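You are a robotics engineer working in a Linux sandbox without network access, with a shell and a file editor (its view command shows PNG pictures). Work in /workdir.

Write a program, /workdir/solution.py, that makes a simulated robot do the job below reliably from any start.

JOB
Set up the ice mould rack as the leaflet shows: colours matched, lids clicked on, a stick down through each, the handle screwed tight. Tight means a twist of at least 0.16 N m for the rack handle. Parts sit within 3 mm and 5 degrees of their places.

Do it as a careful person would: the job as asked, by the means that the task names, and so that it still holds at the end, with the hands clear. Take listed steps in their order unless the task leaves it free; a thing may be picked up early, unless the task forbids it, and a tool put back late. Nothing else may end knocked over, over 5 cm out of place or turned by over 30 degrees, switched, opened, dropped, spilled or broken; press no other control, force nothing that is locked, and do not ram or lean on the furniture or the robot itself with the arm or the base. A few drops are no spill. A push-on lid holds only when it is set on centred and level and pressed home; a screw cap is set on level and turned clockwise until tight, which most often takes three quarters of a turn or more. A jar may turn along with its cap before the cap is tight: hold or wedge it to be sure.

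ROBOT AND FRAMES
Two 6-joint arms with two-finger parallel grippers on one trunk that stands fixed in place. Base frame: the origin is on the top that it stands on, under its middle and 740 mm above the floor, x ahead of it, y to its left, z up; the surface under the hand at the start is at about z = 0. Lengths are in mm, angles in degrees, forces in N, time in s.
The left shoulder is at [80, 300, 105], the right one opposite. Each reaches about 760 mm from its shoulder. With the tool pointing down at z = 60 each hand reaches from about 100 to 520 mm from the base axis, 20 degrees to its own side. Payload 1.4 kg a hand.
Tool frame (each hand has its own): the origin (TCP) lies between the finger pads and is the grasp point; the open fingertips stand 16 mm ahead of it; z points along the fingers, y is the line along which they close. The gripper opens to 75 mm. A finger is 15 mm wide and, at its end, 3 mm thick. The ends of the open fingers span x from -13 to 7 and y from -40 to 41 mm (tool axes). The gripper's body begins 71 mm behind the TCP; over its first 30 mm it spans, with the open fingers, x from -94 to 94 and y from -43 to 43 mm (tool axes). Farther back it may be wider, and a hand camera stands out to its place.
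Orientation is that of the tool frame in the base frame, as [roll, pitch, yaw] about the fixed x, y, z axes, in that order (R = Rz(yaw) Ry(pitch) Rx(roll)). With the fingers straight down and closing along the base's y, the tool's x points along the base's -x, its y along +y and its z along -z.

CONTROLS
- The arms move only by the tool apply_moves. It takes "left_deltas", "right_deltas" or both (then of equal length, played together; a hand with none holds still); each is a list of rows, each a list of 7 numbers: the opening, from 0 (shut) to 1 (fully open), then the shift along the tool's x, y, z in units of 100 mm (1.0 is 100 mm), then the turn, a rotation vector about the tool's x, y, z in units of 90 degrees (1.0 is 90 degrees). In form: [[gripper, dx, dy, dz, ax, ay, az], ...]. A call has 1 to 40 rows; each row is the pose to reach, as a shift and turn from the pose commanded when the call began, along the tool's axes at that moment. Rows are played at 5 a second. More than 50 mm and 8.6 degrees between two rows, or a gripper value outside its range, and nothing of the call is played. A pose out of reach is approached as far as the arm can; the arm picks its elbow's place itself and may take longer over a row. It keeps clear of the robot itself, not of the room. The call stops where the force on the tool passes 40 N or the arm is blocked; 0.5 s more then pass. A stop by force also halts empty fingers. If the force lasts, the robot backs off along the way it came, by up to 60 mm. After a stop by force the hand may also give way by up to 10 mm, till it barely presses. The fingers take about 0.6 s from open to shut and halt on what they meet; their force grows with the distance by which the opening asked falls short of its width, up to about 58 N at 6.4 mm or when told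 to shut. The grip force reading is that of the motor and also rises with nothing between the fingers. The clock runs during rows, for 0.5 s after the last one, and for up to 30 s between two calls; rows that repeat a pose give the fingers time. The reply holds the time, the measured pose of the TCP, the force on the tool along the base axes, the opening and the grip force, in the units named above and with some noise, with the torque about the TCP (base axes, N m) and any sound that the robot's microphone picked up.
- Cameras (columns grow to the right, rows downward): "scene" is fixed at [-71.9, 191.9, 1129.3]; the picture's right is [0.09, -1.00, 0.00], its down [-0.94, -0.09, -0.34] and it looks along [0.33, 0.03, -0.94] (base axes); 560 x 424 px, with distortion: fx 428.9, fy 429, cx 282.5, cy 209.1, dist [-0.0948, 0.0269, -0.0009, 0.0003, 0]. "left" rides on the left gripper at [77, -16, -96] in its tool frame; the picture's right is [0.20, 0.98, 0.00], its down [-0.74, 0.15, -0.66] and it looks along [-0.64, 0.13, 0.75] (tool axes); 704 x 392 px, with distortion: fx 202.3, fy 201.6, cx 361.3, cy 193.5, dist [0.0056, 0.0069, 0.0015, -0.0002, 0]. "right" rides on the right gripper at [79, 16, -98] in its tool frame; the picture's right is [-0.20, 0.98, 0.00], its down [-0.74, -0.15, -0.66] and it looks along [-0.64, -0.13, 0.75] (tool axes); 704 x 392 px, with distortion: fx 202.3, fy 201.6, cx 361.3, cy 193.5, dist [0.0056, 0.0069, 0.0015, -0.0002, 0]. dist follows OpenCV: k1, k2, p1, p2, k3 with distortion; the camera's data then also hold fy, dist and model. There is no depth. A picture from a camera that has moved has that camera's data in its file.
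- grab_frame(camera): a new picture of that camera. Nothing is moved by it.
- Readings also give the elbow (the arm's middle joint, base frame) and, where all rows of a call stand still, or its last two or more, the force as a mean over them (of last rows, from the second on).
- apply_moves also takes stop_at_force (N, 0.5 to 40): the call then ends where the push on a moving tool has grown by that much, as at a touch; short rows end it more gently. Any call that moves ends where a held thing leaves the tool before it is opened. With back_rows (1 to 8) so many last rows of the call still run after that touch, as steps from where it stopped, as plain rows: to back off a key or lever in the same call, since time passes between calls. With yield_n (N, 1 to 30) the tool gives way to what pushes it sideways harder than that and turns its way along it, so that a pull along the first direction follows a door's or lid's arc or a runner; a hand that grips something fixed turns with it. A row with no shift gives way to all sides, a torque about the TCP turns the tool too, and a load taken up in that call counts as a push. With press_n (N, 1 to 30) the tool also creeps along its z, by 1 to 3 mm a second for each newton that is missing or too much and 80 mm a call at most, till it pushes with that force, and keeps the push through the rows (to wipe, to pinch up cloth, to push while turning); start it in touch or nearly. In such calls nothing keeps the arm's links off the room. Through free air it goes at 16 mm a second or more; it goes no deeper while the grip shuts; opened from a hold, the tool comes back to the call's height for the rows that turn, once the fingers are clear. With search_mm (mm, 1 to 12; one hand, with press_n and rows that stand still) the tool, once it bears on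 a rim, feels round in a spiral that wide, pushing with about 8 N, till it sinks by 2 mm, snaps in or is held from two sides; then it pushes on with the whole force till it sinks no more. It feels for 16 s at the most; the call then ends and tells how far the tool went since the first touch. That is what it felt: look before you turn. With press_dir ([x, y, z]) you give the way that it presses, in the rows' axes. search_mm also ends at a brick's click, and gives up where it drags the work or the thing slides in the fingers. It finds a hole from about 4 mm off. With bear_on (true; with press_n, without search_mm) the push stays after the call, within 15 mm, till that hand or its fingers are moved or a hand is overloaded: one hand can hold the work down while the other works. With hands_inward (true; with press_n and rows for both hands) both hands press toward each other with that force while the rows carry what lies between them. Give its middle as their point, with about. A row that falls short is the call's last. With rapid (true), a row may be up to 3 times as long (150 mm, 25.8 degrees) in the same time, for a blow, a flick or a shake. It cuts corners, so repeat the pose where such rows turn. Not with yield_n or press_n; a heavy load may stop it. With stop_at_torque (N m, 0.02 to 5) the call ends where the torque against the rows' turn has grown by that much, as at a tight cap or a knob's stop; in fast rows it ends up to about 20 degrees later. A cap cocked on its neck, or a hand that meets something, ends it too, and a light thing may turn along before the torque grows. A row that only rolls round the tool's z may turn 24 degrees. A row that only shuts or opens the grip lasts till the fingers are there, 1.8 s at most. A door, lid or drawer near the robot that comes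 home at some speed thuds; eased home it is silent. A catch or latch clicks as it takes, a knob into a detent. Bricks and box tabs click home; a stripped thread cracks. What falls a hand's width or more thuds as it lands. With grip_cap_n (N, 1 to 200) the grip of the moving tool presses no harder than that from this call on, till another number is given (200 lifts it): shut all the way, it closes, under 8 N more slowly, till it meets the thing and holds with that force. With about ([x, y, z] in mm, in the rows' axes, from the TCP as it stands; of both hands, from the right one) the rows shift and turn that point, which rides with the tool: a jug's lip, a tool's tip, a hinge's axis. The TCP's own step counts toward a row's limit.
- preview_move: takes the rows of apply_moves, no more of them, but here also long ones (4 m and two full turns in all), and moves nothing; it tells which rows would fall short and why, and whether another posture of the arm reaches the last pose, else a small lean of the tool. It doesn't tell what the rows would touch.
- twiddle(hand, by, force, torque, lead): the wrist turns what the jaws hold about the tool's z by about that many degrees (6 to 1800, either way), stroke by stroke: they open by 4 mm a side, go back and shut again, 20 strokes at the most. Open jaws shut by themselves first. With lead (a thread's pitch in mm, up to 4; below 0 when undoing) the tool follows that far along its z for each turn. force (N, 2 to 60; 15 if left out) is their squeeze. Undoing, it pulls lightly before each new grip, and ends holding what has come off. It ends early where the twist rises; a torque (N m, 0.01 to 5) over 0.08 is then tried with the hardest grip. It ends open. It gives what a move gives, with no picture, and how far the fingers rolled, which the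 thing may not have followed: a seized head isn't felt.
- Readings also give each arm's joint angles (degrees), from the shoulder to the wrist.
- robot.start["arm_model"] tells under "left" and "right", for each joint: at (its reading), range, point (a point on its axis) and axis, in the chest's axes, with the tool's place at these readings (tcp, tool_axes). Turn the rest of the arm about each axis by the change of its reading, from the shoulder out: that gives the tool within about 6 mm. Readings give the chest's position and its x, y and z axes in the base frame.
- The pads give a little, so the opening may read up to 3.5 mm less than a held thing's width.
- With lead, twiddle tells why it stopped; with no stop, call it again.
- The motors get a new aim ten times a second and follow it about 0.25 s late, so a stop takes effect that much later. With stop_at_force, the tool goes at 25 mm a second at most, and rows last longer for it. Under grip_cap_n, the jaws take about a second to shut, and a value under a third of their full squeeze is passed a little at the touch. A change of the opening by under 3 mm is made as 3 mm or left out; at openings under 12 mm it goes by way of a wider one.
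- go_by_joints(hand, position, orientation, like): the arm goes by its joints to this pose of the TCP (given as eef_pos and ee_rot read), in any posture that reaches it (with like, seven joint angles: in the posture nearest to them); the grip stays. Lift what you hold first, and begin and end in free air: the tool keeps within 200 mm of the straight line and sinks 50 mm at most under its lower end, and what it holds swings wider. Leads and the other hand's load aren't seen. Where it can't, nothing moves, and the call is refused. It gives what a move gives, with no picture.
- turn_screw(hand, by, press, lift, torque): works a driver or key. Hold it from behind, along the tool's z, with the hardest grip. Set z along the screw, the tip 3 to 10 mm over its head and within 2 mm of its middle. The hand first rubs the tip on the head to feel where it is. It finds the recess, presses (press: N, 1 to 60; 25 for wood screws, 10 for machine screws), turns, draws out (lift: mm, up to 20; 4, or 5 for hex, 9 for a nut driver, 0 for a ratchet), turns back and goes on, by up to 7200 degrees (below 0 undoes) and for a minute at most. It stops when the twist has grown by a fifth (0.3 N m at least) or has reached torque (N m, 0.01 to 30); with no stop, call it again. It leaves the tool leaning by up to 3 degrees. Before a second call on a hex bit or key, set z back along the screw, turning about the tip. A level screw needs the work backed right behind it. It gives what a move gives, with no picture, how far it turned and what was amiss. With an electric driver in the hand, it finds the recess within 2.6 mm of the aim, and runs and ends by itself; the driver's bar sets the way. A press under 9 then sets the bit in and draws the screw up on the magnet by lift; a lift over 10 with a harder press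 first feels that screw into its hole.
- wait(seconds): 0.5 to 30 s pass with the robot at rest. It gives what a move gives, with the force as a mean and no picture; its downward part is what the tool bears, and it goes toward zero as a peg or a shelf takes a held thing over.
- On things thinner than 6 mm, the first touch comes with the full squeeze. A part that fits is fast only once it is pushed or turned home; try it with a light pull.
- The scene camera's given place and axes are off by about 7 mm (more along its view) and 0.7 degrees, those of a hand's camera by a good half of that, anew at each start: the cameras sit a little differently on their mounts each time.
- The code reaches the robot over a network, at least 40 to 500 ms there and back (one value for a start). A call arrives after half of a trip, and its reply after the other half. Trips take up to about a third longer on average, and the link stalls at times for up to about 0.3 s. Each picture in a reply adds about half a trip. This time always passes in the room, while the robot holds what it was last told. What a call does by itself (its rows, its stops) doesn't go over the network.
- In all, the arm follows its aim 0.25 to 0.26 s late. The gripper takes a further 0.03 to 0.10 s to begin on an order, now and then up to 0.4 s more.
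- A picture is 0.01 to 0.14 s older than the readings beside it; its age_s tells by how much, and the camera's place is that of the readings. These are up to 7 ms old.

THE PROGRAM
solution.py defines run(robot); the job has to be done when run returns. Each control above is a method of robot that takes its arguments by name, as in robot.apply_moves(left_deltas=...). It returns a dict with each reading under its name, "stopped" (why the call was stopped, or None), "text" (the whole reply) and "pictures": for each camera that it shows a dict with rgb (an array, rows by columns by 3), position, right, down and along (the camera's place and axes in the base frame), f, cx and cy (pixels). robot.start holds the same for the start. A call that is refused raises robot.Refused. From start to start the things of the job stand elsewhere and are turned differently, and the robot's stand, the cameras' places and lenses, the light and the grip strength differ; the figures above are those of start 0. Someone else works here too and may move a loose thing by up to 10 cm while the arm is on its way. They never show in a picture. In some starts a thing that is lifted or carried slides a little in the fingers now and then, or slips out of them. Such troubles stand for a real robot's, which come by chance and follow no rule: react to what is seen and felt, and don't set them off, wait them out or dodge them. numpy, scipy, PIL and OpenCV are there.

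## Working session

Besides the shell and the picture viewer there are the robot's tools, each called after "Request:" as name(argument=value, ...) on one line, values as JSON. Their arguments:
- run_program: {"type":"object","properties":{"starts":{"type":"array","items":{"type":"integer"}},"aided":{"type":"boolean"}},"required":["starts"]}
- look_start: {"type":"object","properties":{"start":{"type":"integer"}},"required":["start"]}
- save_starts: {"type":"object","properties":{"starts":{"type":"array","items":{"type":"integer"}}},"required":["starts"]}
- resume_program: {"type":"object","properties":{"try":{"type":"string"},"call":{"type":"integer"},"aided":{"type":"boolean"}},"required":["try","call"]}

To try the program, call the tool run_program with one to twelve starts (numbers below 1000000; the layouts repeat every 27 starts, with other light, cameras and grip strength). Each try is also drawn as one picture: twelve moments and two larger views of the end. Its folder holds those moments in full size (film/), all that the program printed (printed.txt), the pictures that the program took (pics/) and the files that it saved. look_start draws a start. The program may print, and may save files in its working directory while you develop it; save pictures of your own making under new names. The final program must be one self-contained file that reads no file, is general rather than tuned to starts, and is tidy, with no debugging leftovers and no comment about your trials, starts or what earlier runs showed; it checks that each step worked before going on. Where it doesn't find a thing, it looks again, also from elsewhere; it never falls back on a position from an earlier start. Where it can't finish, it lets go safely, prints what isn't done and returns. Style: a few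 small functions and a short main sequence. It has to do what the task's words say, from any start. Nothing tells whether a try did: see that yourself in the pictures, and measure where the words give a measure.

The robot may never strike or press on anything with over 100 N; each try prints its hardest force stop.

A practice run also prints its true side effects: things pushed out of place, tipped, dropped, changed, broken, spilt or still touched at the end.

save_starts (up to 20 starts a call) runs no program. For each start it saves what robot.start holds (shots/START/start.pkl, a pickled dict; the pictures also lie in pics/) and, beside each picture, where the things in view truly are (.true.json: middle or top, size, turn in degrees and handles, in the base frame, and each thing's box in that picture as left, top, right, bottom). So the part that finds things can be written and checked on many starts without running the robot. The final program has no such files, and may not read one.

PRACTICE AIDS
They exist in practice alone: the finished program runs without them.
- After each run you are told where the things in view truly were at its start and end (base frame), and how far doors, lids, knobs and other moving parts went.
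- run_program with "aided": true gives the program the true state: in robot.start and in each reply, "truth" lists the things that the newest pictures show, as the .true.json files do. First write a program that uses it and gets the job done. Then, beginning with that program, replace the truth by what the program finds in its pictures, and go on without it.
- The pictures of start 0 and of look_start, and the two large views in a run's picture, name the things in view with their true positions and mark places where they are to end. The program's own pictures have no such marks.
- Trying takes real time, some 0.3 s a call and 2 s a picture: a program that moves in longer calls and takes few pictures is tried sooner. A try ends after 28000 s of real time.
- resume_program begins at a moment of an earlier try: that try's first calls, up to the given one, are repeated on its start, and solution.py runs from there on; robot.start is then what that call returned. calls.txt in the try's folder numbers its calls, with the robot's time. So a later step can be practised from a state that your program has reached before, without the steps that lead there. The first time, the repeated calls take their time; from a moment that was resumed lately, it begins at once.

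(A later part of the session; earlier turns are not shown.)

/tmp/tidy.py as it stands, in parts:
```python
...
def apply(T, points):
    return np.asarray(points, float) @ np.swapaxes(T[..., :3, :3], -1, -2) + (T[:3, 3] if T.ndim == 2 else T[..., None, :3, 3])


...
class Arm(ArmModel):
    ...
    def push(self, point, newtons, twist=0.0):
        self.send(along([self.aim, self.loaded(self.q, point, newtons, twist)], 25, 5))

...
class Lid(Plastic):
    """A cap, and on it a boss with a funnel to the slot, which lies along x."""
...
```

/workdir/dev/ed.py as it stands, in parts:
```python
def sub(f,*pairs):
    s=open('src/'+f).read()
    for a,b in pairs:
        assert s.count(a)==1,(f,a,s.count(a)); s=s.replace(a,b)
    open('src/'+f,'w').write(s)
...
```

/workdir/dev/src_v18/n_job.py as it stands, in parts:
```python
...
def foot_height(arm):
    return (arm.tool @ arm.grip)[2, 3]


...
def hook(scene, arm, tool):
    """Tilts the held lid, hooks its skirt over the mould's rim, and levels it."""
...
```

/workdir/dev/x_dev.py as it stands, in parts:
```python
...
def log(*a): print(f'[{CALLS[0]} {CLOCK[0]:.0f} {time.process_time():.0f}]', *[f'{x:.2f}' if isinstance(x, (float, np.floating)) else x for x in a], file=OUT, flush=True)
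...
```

```bash
cd /workdir/dev; cat src/d_arm.py
```

```text
# ---------------------------------------------------------------- moving

class Trouble(Exception):
    """A step has not worked."""


class NoWay(Trouble):
    """The arm cannot get to a pose."""


def steps(start, end, mm, degrees):
    """Joint angles from start (left out) to end, so close together that the tool moves by this much at most."""
    tools = forward(0, np.linspace(start, end, 9))
    shifts = np.linalg.norm(np.diff(tools[:, :3, 3], axis=0), axis=1)
    turns = np.degrees(np.linalg.norm(np.diff(tools[:, :3, :3], axis=0), axis=(1, 2))) / 2 ** 0.5
    return np.linspace(start, end, 2 + int(8 * max(shifts.max() / mm, turns.max() / degrees)))[1:]


def along(points, mm, degrees):
    return np.vstack([steps(start, end, mm, degrees) for start, end in zip(points, points[1:])])


class Arm(ArmModel):
    """One arm with its hand. Poses are true ones; joint angles are those that are read."""

    PLAY = np.array([0.2, 0.48, 0.4, 0.28, 0.28, 0.25])  # how far friction keeps each joint behind its aim
    STIFFNESS = np.radians([80, 80, 80, 10, 10, 10]) * 1000  # N mm for each degree that a joint is off its aim

    def __init__(self, robot, hand):
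        self.robot, self.hand, self.side = robot, hand, 1 if hand == "left" else -1
        start = self.read_pose(robot.start)
        super().__init__((60, 300 * self.side, 105), start, inv(start) @ camera_pose(robot.start["pictures"][hand]))
        self.heard, self.slipped = "", False
        self.read(robot.start)
        self.rest = self.joints_for(self.over(50 if hand == "left" else -25, 290, 230, 23))
        self.aim, self.trust, self.opening = self.q.copy(), np.ones(6), 75.0
        self.wood, self.casts = np.ones(1), []  # how warm the table has looked to its camera, and how the greys have
        self.held = self.grip = None  # the part in the fingers, and its pose in the tool's axes
        self.squeeze = 10

    def read_pose(self, reply):
        roll, pitch, yaw = reply[self.hand + "_ee_rot"]
        return pose(spin(Z, yaw) @ spin(Y, pitch) @ spin(X, roll), reply[self.hand + "_eef_pos"])

    def read(self, reply):
        self.reply, self.q = reply, inverse(self.base, self.read_pose(reply))
        self.width, self.force = reply[self.hand + "_grip_width"], np.array(reply[self.hand + "_wrist_force"])
        self.heard += "".join(line for line in reply["text"].splitlines() if "heard" in line)
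        self.slipped |= "left the tool" in reply["text"]

    @property
    def tool(self):
        return self.tool_at(self.q)

    @property
    def carried(self):
        return None if self.held is None else moved_balls(self.grip, self.held.balls)

    def look(self):
        if self.held:
            self.held.place = self.tool @ self.grip
        return View(self.robot.grab_frame(camera=self.hand)["pictures"][self.hand], self)

    def rows(self, aims):
        rows = [[self.opening / 75, *gap(forward(0, self.aim), T) / np.repeat([100, 90], 3)] for T in forward(0, aims)]
        return {self.hand + "_deltas": np.array(rows).tolist()}

    def barred(self, path):
        """Where a way leads close by the robot's body: how many of its postures the robot would take before it stops short, if it would."""
        if self.own_room(path, self.opening, self.carried).min() < 45:
            with suppress(self.robot.Refused):
                if short := re.search(r"row (\d+): the arm would meet", self.robot.preview_move(**self.rows(path[:40]))["text"]):
                    return int(short[1]) - 1
        return None

    def send(self, aims, **options):
        """Plays rows that take the joints' aims through these angles."""
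        for some in np.split(aims, range(40, len(aims), 40)):
            try:
                self.read(self.robot.apply_moves(**self.rows(some), **options))
            except self.robot.Refused as refusal:
                raise NoWay(refusal) from None
            self.aim = some[-1].copy()
            if self.reply["stopped"] or "short by" in self.reply["text"]:
                self.aim, self.trust = self.q.copy(), np.zeros(6)
                raise Trouble(self.reply["stopped"]) if self.reply["stopped"] else NoWay("the arm fell short")

    def follow(self, path, free=True):
        """Takes the joints through these angles, with their aims leading by the play."""
        lead, aims = np.clip(self.aim - self.q, -self.PLAY, self.PLAY), [self.aim]
        for last, q in zip([self.q, *path], path):
            lead = np.clip(lead + 8 * (q - last), -self.PLAY, self.PLAY)
            aims.append(q + lead)
        before = self.q
        self.send(along(aims, 40, 7.5))
        if free:
            settled = (abs(self.q - before) > 2) & (abs(lead) == self.PLAY)
            self.aim -= settled * (1 - 0.8 * self.trust) * (self.aim - self.q - lead)
            self.trust[settled] = 1

    def straight(self, T, free=True, mm=12):
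        """Takes the tool along a straight line to T."""
        step = gap(self.tool, T)
        count = 1 + int(max(np.linalg.norm(step[:3]) / mm, np.linalg.norm(step[3:]) / 6))
        path = self.joints_for(np.array([nudged(self.tool, step * part) for part in np.linspace(0, 1, count + 1)[1:]]))
        if slack(path).min() < -1:
            raise NoWay("the way is out of reach")
        self.follow(path, free)

    def settle(self, T, point=(0, 0, 0), within=1.0):
        """Corrects the joints till this point of the tool is where T has it."""
        goal = self.joints_for(T)
        for attempt in range(6):
            if np.linalg.norm(apply(self.tool, point) - apply(T, point)) < within * (1 + attempt / 8) and abs(goal - self.q).max() < 0.6:
                break
            beyond = np.where(abs(goal - self.q) > 0.1, goal + 0.8 * self.PLAY * np.sign(goal - self.q), self.q)
            self.send(along([self.aim, beyond, beyond, goal], 40, 7.5))
            self.aim += np.clip(0.5 * (self.q - goal), -0.2, 0.2)

    def haul(self, T, newtons=30):
        """Takes the tool to T against a resistance, by leading the aims with what the joints lag, up to this force."""
        for _ in range(25):
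            way = (T - self.tool)[:3, 3]
            if np.linalg.norm(way) < 3 or np.linalg.norm(self.force) > newtons:
                break
            goal = self.joints_for(shift(min(8 / np.linalg.norm(way) - 1, 0) * way) @ T)
            self.send(along([self.aim, self.aim + 0.8 * (goal - self.q)], 12, 3))
            log('   hauled', gap(self.tool, T), self.force)

    def loaded(self, q, point, newtons, twist=0.0):
        """The aims with which this point of the tool bears down so hard at q, and twists clockwise with so many N m."""
        tools = self.tool_at(q + 0.01 * np.eye(7, 6))
        lifts = apply(tools, [point])[:, 0, 2]
        turns = np.radians([rotvec(T[:3, :3] @ tools[6, :3, :3].T)[2] for T in tools[:6]])
        return q - (newtons * (lifts[:6] - lifts[6]) + 1000 * twist * turns) / np.radians(0.01) / self.STIFFNESS

    def push(self, point, newtons, twist=0.0):
        self.send(along([self.aim, self.loaded(self.q, point, newtons, twist)], 25, 5))

    def open(self, width):
        self.opening = float(width)
        self.send(self.aim[None])

    def shut(self, newtons):
        self.opening, self.squeeze = 0.0, newtons
        for _ in range(2):
            with suppress(Trouble):
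                return self.send(np.tile(self.aim, (3, 1)), grip_cap_n=newtons)

    def balls(self, q, opening, carried=None):
        """The hand, the forearm and what is carried, as rows of balls for each set of joint angles."""
        joints, tool = self.links_at(q)
        finger = FINGER + (0, opening / 2, 0, 0)
        hand = [CAMERA * (1, -self.side, 1, 1), BODY, finger, finger * (1, -1, 1, 1)] + ([] if carried is None else [carried])
        links = np.stack([joints[n] + (joints[n + 1] - joints[n]) * part for n, part in ((2, 0.5), (2, 0), (1, 0.75), (1, 0.5), (1, 0.25), (1, 0))], -2)
        return np.concatenate([moved_balls(tool, np.vstack(hand)), np.insert(links, 3, 45, -1)], -2)

    def own_room(self, q, opening, carried=None):
        """How far the hand and what it carries keep from where the robot stops it short of the mast, the arm's own base and its upper arm."""
        joints, tool = chain(self.base * Z, q)
        finger = GUARD[:3] + (0, opening / 2, 0, 0)
        hand = [finger, finger * (1, -1, 1, 1), GUARD[3:] * (1, self.side, 1, 1)] + ([] if carried is None else [carried + (0, 0, 0, 22)])
        balls = moved_balls(tool, np.vstack(hand))
        centres, (shoulder, elbow) = balls[..., :3], joints[:2, ..., None, :]
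        part = np.clip(((centres - shoulder) * (elbow - shoulder)).sum(-1, keepdims=True) / UPPER ** 2, 0, 1)
        upper = np.linalg.norm(centres - shoulder - part * (elbow - shoulder), axis=-1) - 30 + 33 * part[..., 0]
        foot, post, mast = (np.linalg.norm(centres - np.clip(centres, middle - corner, middle + corner), axis=-1)
                            for middle, corner in np.array([(0 * Z, (21, 86, 54)), (0 * Z, 51 * Z), (self.base * (-1, -1, 0), 30 * Z)]))
        return (np.min([upper, foot, post - 25, mast - 50], 0) - balls[..., 3]).min(-1)

    def room(self, q, obstacles, opening, carried=None):
        return np.minimum(obstacles.clearance(self.balls(q, opening, carried)), self.own_room(q, opening, carried) - 5)

    def solids(self):
        """The arm at rest, as the other one has to mind it."""
        joints, tool = self.links_at(self.rest)
        links = [link_solid(start, end, 48) for start, end in zip(joints, joints[1:])]
        base = [(shift(*self.base[:2], 0), solid) for solid in ((0, 0, 52, 52, 0, 70), (0, 0, 46, 46, 70, 150))]
        return links + base + [(tool, (85, 35, 25, 25, -200, -55)), (tool, (30, 40, 25, 5, -55, 18))]

    def over(self, azimuth, radius, z, tilt=0.0, roll=0.0, side=0.0):
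        """A tool pose, told from the arm's own base."""
        return pose(leaning(azimuth, tilt, roll, side), (*self.base[:2], z) + spin(Z, azimuth) @ (radius * X))

    def waypoints(self, ends):
        """Postures that lift the hand from both ends of a way, and high ones between them."""
        lifted = [shift(T[:3, 3] + rise * Z - back * T[:3, 2]) @ pose(spin(spin(Z, q[0]) @ Y, -lean) @ T[:3, :3]) for q, T in zip(ends, self.tool_at(ends))
                  for rise, back in ((25, 0), (0, 35), (55, 0), (20, 60), (90, 0), (130, 0)) for lean in (0, 12, 24)]
        high = [np.r_[q[0], self.joints_for(self.over(0, radius, 235, tilt))[1:5], q[5]]
                for q in np.linspace(*ends, 4) for radius, tilt in ((210, 18), (290, 24), (420, 42))]
        return np.vstack([self.joints_for(np.array(lifted)), high])

    def route(self, goal, obstacles, wary):
        """Joint angles to pass on a way to the goal, or None. Where wary, the way keeps well clear of the obstacles; else more ways are tried."""
        carried, opening = self.carried, max(self.width, self.opening)
        ends = np.array([self.q, goal])
        rooms, places = self.room(ends, obstacles, opening, carried), forward(0, ends)[:, :3, 3]

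        def clear(q):
            away = np.linalg.norm(forward(0, q)[:, None, :3, 3] - places, axis=-1)
            needed = (np.minimum(rooms, 6) - 1.5 + (0.08 if wary else 0.04) * away).min(1)
            return self.room(q, obstacles, opening, carried) >= np.minimum(needed, 14 if wary else 8)
        nodes = self.waypoints(ends)
        if not wary:
            nodes = np.r_[nodes, nodes + DICE.normal(0, 8, nodes.shape), nodes + DICE.normal(0, 20, nodes.shape)]
        nodes = np.r_[ends, nodes[(slack(nodes) > 1.5) & clear(nodes)]]
        lengths = np.linalg.norm((nodes[:, None] - nodes) * (1, 1, 1, 0.7, 0.7, 0.4), axis=-1) + 3
        proven, refusals = np.zeros(lengths.shape, bool), 0
        for _ in range(700):
            ahead, path = dijkstra(lengths, indices=1, return_predecessors=True)[1], [0]
            while path[-1] > 1 or len(path) == 1:
                path.append(ahead[path[-1]])
            if path[-1] != 1 or refusals > 15:
                return None
            for a, b in zip(path, path[1:]):
                q = steps(nodes[a], nodes[b], 14, 6)
                proven[a, b] = proven[a, b] or all(clear(q[n::3]).all() for n in range(min(3, len(q))))
                if not proven[a, b]:
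                    break
            else:
                legs = [np.r_[steps(nodes[a], nodes[b], 30, 6.5), nodes[[b]]] for a, b in zip(path, path[1:])]
                if (taken := self.barred(np.vstack(legs))) is None:
                    return list(np.vstack(legs))
                leg, refusals = (np.cumsum([len(leg) for leg in legs]) <= taken).sum(), refusals + 1
                a, b = path[leg:leg + 2]
                log('barred', taken, leg, len(legs))
            lengths[a, b] = lengths[b, a] = np.inf
        return None

    def travel(self, T, obstacles):
        """Takes the tool to T through free air."""
        goal = self.joints_for(T)
        path = slack(goal) > 0 and (self.route(goal, obstacles, True) or self.route(goal, obstacles, False))
        if not path:
            raise NoWay("there is no clear way")
        self.follow(path)
        if abs(self.q - goal).max() > 1.5:
            self.send(np.tile(self.aim, (3, 1)))
        if abs(gap(self.tool, T) / np.repeat([20, 5], 3)).max() > 1:
            raise NoWay("the arm did not get there")
```

```bash
cd /workdir/dev; sed -n 296,352p src/n_job.py; cat r.sh v.sh b.sh; ls /workdir/runs/050_start241 | head -30; W=170 ./v.sh 050_start241 395 425 | head -60
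```

```text
def feel_length(scene, arm, tool):
    """Stands the held stick on the lid beside the boss, or the handle on the rack beside the stud, and corrects how far its foot is from the fingers."""
    if isinstance(arm.held, Stick):
        top, aside, way = Lid.seat + Lid.rim[1], 20 * unit(tool[:3, 1] * (1, 1, 0)), arm.grip[:3, 2]
    else:
        top, aside, way = Rack.plate, BESIDE * scene.rack.place[:3, 1], (arm.grip - arm.mount())[:3, 3]
    tools = pose(p=np.outer((-1, 1), aside) + (top - arm.held.release) * Z) @ tool
    q = arm.joints_for(tools)
    spare = np.minimum(slack(q), arm.room(q, scene.obstacles(arm), arm.width))
    log('spare', spare)
    if spare.max() > 0:
        tool = tools[spare.argmax()]
        scene.go(arm, up(28) @ tool)
        stands = not feed(arm, tool, top + 15, top - 15)
        over = foot_height(arm) - top
        log('FELT', arm.held, over, arm.force)
        if stands and abs(over) > 3.5:
            arm.grip = shift(-over * way / (arm.tool[2, :3] @ way)) @ arm.grip
        arm.straight(up(28) @ arm.tool)


def put_mould(scene, arm, tool):
    if not feed(arm, tool, Rack.centre, Rack.centre - 8):
        return False
    arm.straight(tool, free=False, mm=7)
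    return foot_height(arm) < Mould.release + 6


def hook(scene, arm, tool):
    """Tilts the held lid, hooks its skirt over the mould's rim, and levels it."""
    foot = apply(tool, arm.grip[:3, 3])
    stages = ((14, 6, 20), (14, 6, 8), (14, -3.5, 7), (0, -2.5, 4), (0, 0, -2))
    ways = np.array([[shift(foot + aside * way + rise * Z) @ pose(spin(np.cross(Z, way), tilt)) @ shift(-foot) @ tool for tilt, aside, rise in stages]
                     for way in circle(1, n=8)])
    q = arm.joints_for(ways[:, :3])
    under = [mould for mould in scene.seated(Mould).values() if np.linalg.norm((mould.middle - foot)[:2]) < 10]
    spare = np.minimum(slack(q), arm.room(q, scene.obstacles(arm, *under), arm.width) + 3).min(1)
    if spare.max() < 0.5:
        return feed(arm, tool, Lid.seat + 4, Lid.seat)
    first, *rest = ways[(np.minimum(spare, 5) + DICE.uniform(0, 1, len(ways)) - 9 * (spare < 0.5)).argmax()]
    arm.straight(first)
    arm.settle(first, arm.grip[:3, 3])
    for T in rest:
        arm.straight(T, free=False, mm=4)
    log('hooked', apply(arm.tool, arm.grip[:3, 3]) - foot, arm.force, spare.round())


def put_lid(scene, arm, tool):
    """Sets a lid on its mould and, unless it sits cocked there, presses it till it clicks."""
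    foot, arm.heard = arm.grip[:3, 3], ""
    hook(scene, arm, tool)
    off = apply(arm.tool, foot) - apply(tool, foot)
    for newtons in range(8, 39, 6) if off[2] + 0.5 * np.hypot(*off[:2]) < 5.5 else ():
        if "snap" in arm.heard or arm.force[2] > 33 or foot_height(arm) < Lid.seat - 20:
            break
#!/bin/bash
# r.sh run call: build for resuming
cat > /workdir/dev/e24.py <<X
def run(robot):
    robot = Spy(robot)
    scene = restore(robot, '$1', $2)
    assemble(scene); checkpoint(scene); retire(scene)
    log('ALL DONE' if scene.due() is None else 'GAVE UP')
X
cd /workdir/dev; ./b.sh e24
#!/bin/bash
# v.sh run from to [grep]: log lines between call numbers
awk -v a=$2 -v b=$3 '{c=substr($1,2)+0; if ($1!~/^\[/ || (c>=a && c<=b)) print}' /workdir/runs/$1/out.txt | grep -v "None stops so far" | grep -E "${4:-.}" | sed -E 's/^\[([0-9]+) [0-9]+ [0-9]+\]/\1/; s/  +/ /g; s/\[ /[/g' | cut -c1-${W:-170}
#!/bin/bash
cd /workdir; cat dev/src/[a-w]_*.py dev/x_dev.py dev/$1.py > solution.py; python3 -m py_compile solution.py
calls.txt
cp107.pkl
cp109.pkl
cp133.pkl
cp135.pkl
cp158.pkl
cp160.pkl
cp187.pkl
cp189.pkl
cp215.pkl
cp217.pkl
cp241.pkl
cp243.pkl
cp272.pkl
cp274.pkl
cp300.pkl
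cp302.pkl
cp330.pkl
cp332.pkl
cp363.pkl
cp366.pkl
cp375.pkl
cp384.pkl
cp387.pkl
cp414.pkl
cp432.pkl
cp453.pkl
cp462.pkl
cp488.pkl
cp507.pkl
398 shut 11.40 11.50 [0.7 1.2 0.3 -0.1 0.4 0.4] [0.9 -0.2 0.1]
401 rack [-0.4 -0.4 -0. 0. 0. -0.1] 0.57
401 in hand [0.2 0.1 0.1 -0.3 -0. 0.1] 0.91
401 deliver green lid 5 [64.2 26.2 84.7 33.1 15.4 -18.4]
403 in hand [0.1 -0.1 -0.3 -0.1 -0.8 -0. ] 0.94
403 rack near [-0.6 -0.9 -0. 0. 0. 0.1] 0.62
403 truly [240.9 172.7 107.6] 
410 hooked [1.4 1.3 1.2] [-0.4 0.7 1.1] [33. 15. 14. 33. 33. 33. 33. 33.]
413 >> apply_moves stopped in row 2 (right hand): the arm was blocked; the commanded pose is now the measured one heard: snap | stopped in row 2 (right hand): the arm was
413 TROUBLE stopped in row 2 (right hand): the arm was blocked; the commanded pose is now the measured one
417 rack [2.9 0.6 -0. 0. 0. -0.5] 0.59
417 in hand [0.4 -0.2 -0.8 -0.4 0.3 0.4] 0.64
417 deliver green lid 5 [64.4 26.8 83.8 33.8 14.5 -18.4]
419 in hand [-0.3 0. -0.1 0.3 1.1 -0.3] 0.63
419 rack near [-3.2 -0.8 -0. 0. 0. 0.5] 0.54
419 truly [252.4 178.3 117. ] 
```

```bash
cd /workdir/runs; grep -h "TROUBLE" 04[6-9]_*/out.txt 050_*/out.txt | sed -E 's/^\[[0-9 ]+\] //; s/row [0-9]+/row N/; s/(left|right) hand/X hand/; s/(purple|orange|green) //' | cut -c1-110 | sort | uniq -c | sort -rn | head -40; echo; grep -h ">> apply_moves stopped" 04[6-9]_*/out.txt 050_*/out.txt | sed -E 's/^\[[0-9 ]+\] //; s/row [0-9]+/row N/; s/(left|right) hand/X hand/' | cut -c1-90 | sort | uniq -c | sort -rn | head; sed -n 283,296p ../dev/src/n_job.py
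```

```text
     28 TROUBLE the stick did not go in
     13 TROUBLE CRASH Traceback (most recent call last):
      9 TROUBLE the handle seemed to be gone
      8 TROUBLE the lid did not go in
      5 TROUBLE the arm fell short
      4 TROUBLE the mould was not caught
      4 TROUBLE stopped in row N (X hand): the held thing left the tool; the commanded pose is now the measured one
      3 TROUBLE the way is out of reach
      3 TROUBLE the lid is not where it was
      2 TROUBLE the stick was not caught
      2 TROUBLE the lid has turned in the fingers
      2 TROUBLE the handle is not where it was
      2 TROUBLE the arm did not get there
      2 TROUBLE stopped in row N (X hand): the arm was blocked; the commanded pose is now the measured one
      1 TROUBLE the stick may have slid in the fingers
      1 TROUBLE the stick has jammed in its holder
      1 TROUBLE the mould seemed to be gone
      1 TROUBLE the lid was not caught
      1 TROUBLE the lid seemed to be gone
      1 TROUBLE the lid cannot be put anywhere with this grip

      5    >> apply_moves stopped in row N (X hand): the held thing left the tool; the commanded p
      2    >> apply_moves stopped in row N (X hand): the arm was blocked; the commanded pose is no
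    foot, spot = arm.grip[:3, 3], (tool @ arm.grip)[:3, 3]
    aim, last = up(-spot[2]) @ tool, np.inf
    arm.straight(up(touch + 13) @ aim)
    arm.settle(up(touch + 13) @ aim, foot)
    for height in np.arange(touch + 7, end - 9, -5):
        arm.straight(up(height) @ aim, free=False)
        log('   fed', height, apply(arm.tool, foot) - spot * (1, 1, 0), arm.force)
        if foot_height(arm) < end or foot_height(arm) > max(last - 2.6, height + 4):
            break
        last = foot_height(arm)
        if last > touch + 1:
            aim = shift(0.7 * (spot - apply(arm.tool, foot)) * (1, 1, 0)) @ aim
    return foot_height(arm) < end
```

```bash
cd /workdir/runs; grep -l "TROUBLE CRASH" 04[6-9]_*/out.txt 050_*/out.txt; grep -h -A14 "TROUBLE CRASH" 04[8-9]_*/out.txt 050_*/out.txt | cut -c1-160 | head -60; grep -H "TROUBLE.*blocked" 04[0-9]_*/out.txt 050_*/out.txt | cut -c1-120; cat ../dev/x_dev.py | head -120
```

```text
046_start207/out.txt
042_start176/out.txt:[446 734 69] TROUBLE stopped in row 1 (right hand): the arm was blocked; the commanded pose is now 
042_start176/out.txt:[467 758 69] TROUBLE stopped in row 1 (right hand): the arm was blocked; the commanded pose is now 
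050_start241/out.txt:[413 577 53] TROUBLE stopped in row 2 (right hand): the arm was blocked; the commanded pose is now 
050_start241/out.txt:[506 695 59] TROUBLE stopped in row 3 (right hand): the arm was blocked; the commanded pose is now 


# ---- development hooks
import pickle, time, os, traceback, io
OUT = open('out.txt', 'w')
np.set_printoptions(precision=1, suppress=True, linewidth=220)
MOVES = open('moves.txt', 'w'); VIEWS = []; TRUTH = [None]
CALLS = [0]; T0 = time.time(); CLOCK = [0]
def log(*a): print(f'[{CALLS[0]} {CLOCK[0]:.0f} {time.process_time():.0f}]', *[f'{x:.2f}' if isinstance(x, (float, np.floating)) else x for x in a], file=OUT, flush=True)
class Spy:
    def __init__(s, robot): s.robot = robot; s.start = robot.start; s.Refused = robot.Refused
    def __getattr__(s, name):
        f = getattr(s.robot, name)
        def call(**kw):
            o = f(**kw); CALLS[0] += 1; CLOCK[0] = o.get('clock', CLOCK[0])
            if name == 'apply_moves':
                h = 'left' if 'left_deltas' in kw else 'right'
                print(CALLS[0], h[0], len(kw[h + '_deltas']), np.array(o[h + '_eef_pos']), 'q', np.array(o[h + '_joint angles']), 'F', np.array(o[h + '_wrist_force']), 'w', o[h + '_grip_width'], file=MOVES, flush=True)
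            if 'truth' in o: TRUTH[0] = o['truth']
            extra = [l for l in o['text'].split('\n') if l and not l.startswith(('left_', 'right_', 'clock', 'chest')) and 'joints allow' not in l and 'stops so far' not in l]
            if name != 'grab_frame' and 'every row' not in o['text'] and (extra or o.get('stopped')): log('   >>', name, o.get('stopped'), ' | '.join(extra)[:400])
            return o
        return call
_look = Arm.look
def look(self):
    v = _look(self); v.call = CALLS[0]
    e = dict(hand=self.hand, call=CALLS[0], q=v.q, width=v.width, focal=v.focal, centre=v.centre, dist=v.dist, errors=self.errors.copy(),
             held=None if self.held is None else (type(self.held).__name__, self.held.colour, self.grip.copy()))
    with open('views.pkl', 'ab') as f: pickle.dump(e, f)
    return v
Arm.look = look
CLASSES = dict(Arm=Arm, Scene=Scene, Table=Table, Mould=Mould, Lid=Lid, Stick=Stick, Handle=Handle, Rack=Rack, Holder=Holder, Obstacles=Obstacles)
class Saver(pickle.Pickler):
    def persistent_id(s, o):
        if isinstance(o, Spy): return 'robot'
        if isinstance(o, type) and o.__name__ in CLASSES: return o.__name__
def truths(point, within=30):
    T = TRUTH[0]
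    if T is None: return ''
    T = T['things'] if isinstance(T, dict) else T
    return ' | '.join(f"{t['name'].split()[-1]} {t['centre']} y{t.get('yaw')} t{t.get('tilt')}" for t in T if 'centre' in t and np.hypot(*(np.array(t['centre'][:2]) - point[:2])) < within).replace('.0', '')
def checkpoint(scene):
    if scene.table is None: return
    for t in scene.things: t.others = None
    tb = scene.table; keep = tb.points, tb.field, [a.reply for a in scene.arms], [a.wood for a in scene.arms]; tb.points = tb.field = None
    for a in scene.arms: a.reply = None; a.wood = a.wood[-2000:]
    with open(f'cp{CALLS[0]}.pkl', 'wb') as f: Saver(f, 2).dump(scene)
    tb.points, tb.field = keep[:2]
    for a, r, w in zip(scene.arms, *keep[2:]): a.reply = r; a.wood = w
def restore(robot, run, call):
    class Loader(pickle.Unpickler):
        def persistent_load(s, k): return robot if k == 'robot' else CLASSES[k]
    scene = Loader(open(f'/workdir/runs/{run}/cp{call}.pkl', 'rb')).load(); tb = scene.table
    tb.points = tb.CORNER + tb.CELL * grid(*map(range, (*tb.SIZE, tb.LEVELS))); tb.forget(Obstacles(MAST)); CALLS[0] = call
    [scene.__dict__.setdefault(k, 0) for k in ('sweeps', 'drawn', 'daring')]
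    for t in scene.things: t.__dict__.setdefault('looks', 0); t.__dict__.setdefault('misses', 0)
    for a in scene.arms: a.__dict__.setdefault('squeeze', 20); a.__dict__.setdefault('slipped', False); a.__dict__.setdefault('casts', [])
    recal = pickle.load(open('/workdir/dev/recal.pkl', 'rb'))
    if run in recal:
        for a in scene.arms: a.errors = recal[run][a.hand].copy()
    if robot:
        for a in scene.arms: a.read(robot.start)
    return scene
def brief(scene):
    for a in scene.workers: log(a.hand, a.errors)
    log('rack', scene.rack.place[:2, 3], heading(scene.rack.place[:3, 0]), 'holder', scene.holder.place[:2, 3], heading(scene.holder.place[:3, 0]))
    log(' | '.join(f'{p} {p.middle.round().astype(int)} t{p.tilt:.0f} {p.score:.2f}' for p in scene.loose((Mould, Lid, Handle))))
def trouble_text():
    import sys
    e = sys.exc_info()[1]
    return str(e) if isinstance(e, Trouble) else 'CRASH ' + traceback.format_exc()
```

```bash
cd /workdir/runs; grep -m1 -A22 "TROUBLE CRASH" 046_start207/out.txt | tail -9 | cut -c1-160; cd ../dev; W=170 ./v.sh 042_start176 435 450 | head -30; grep -E "^(40[89]|41[0-7]) " /workdir/runs/050_start241/moves.txt | cut -c1-170
```

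```text
[244 0 1] TROUBLE CRASH Traceback (most recent call last):
  File "solution.py", line 2396, in assemble
    deliver(scene, holding[0], None) if holding else advance(scene)
                                                     ~~~~~~~^^^^^^^
  File "solution.py", line 2346, in advance
    wanted = [part for part in scene.loose((Lid, Handle)) if ill_placed(scene, part)][:1] or [part for part in scene.loose(scene.due()) if scene.free_holes(part
                                                             ~~~~~~~~~~^^^^^^^^^^^^^
  File "solution.py", line 1703, in ill_placed
440 hooked [4.5 1.3 4.3] [0.9 2.3 4.2] [3. -16. -16. 6. 25. 33. 33. 27.]
446 >> apply_moves stopped in row 1 (right hand): the arm was blocked; the commanded pose is now the measured one stopped in row 1 (right hand): the arm was blocked; the 
446 TROUBLE stopped in row 1 (right hand): the arm was blocked; the commanded pose is now the measured one
450 rack [0.6 -0.3 -0. -0. 0. 0.7] 0.52
450 in hand [1. 0.5 -1.1 -0.4 -12.5 -0.1] 0.76
450 deliver orange lid 2 [62.4 42.3 49.8 76.7 -13.7 57. ]
408 r 3 [247.5 152.9  93.6] q [ 61.9  17.8   0.  103.4  10.5  69.  -15.9] F [-1.8 -3.9 -1.2] w 11.4
409 r 3 [247.1 157.6  99. ] q [ 64.3  26.8   0.   82.3  35.7  74.8 -18.9] F [-2.2 -4.8 -1.3] w 11.4
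410 r 3 [247.6 157.4  94.3] q [ 64.2  26.8   0.   83.3  34.5  74.8 -18.8] F [-0.4  0.7  1.1] w 11.4
411 r 2 [249.2 155.1  92. ] q [ 64.1  26.9   0.   83.4  34.9  75.2 -18.8] F [ 0.  -1.2  6.9] w 11.4
412 r 2 [250.  152.5  89.8] q [ 64.   27.    0.   83.6  35.2  75.6 -19. ] F [ 0.4  1.4 13.2] w 11.4
413 r 2 [249.9 157.   92.7] q [ 64.   26.8   0.   83.7  33.9  75.1 -18.7] F [0.1 0.6 1.5] w 11.4
414 r 3 [250.  157.   92.8] q [ 64.   26.7   0.   83.7  34.   75.1 -18.8] F [ 0.5 -0.4  0.8] w 11.4
415 r 4 [265.7 126.4 155.7] q [ 60.2  25.3   0.   70.2  53.   72.8 -22.4] F [-0.7  0.2 -1.8] w 11.4
416 r 3 [265.8 126.4 155.8] q [ 60.2  25.3   0.   70.2  53.   72.8 -22.4] F [ 0.4  0.1 -1.5] w 11.4
```

```bash
cd /workdir/dev; cat > /tmp/e.py <<'X'
from ed import *
sub('n_job.py', ('''def put_lid(scene, arm, tool):
    """Sets a lid on its mould and, unless it sits cocked there, presses it till it clicks."""
    foot, arm.heard = arm.grip[:3, 3], ""
    hook(scene, arm, tool)
    off = apply(arm.tool, foot) - apply(tool, foot)
    for newtons in range(8, 39, 6) if off[2] + 0.5 * np.hypot(*off[:2]) < 5.5 else ():
        if "snap" in arm.heard or arm.force[2] > 33 or foot_height(arm) < Lid.seat - 20:
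            break
        arm.push(foot, newtons)
    log('pressed', apply(arm.tool, foot) - apply(tool, foot), arm.force)
    if "snap" not in arm.heard:
        return False
    with suppress(Trouble):  # the fingertips come off the lid, so that they do not turn it as they open
        arm.push(foot, 0)
''', '''def press(arm, tool):
    """Presses the held lid harder and harder till it clicks, unless it sits cocked."""
    foot = arm.grip[:3, 3]
    off = apply(arm.tool, foot) - apply(tool, foot)
    for newtons in range(8, 39, 6) if off[2] + 0.5 * np.hypot(*off[:2]) < 5.5 else ():
        if "snap" in arm.heard or arm.force[2] > 33 or foot_height(arm) < Lid.seat - 20:
            break
        arm.push(foot, newtons)
    log('pressed', apply(arm.tool, foot) - apply(tool, foot), arm.force)


def put_lid(scene, arm, tool):
    """Sets a lid on its mould and presses it home. Tells whether it has clicked."""
    arm.heard = ""
    try:
        hook(scene, arm, tool)
        press(arm, tool)
    except Trouble:
        if "snap" not in arm.heard:
            raise
    if "snap" not in arm.heard:
        return False
    with suppress(Trouble):  # the fingertips come off the lid, so that they do not turn it as they open
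        arm.push(arm.grip[:3, 3], 0)
'''))
X
PYTHONPATH=. python3 /tmp/e.py; ./b.sh e0; cp -r src src_v19
```

```text
(no output)
```

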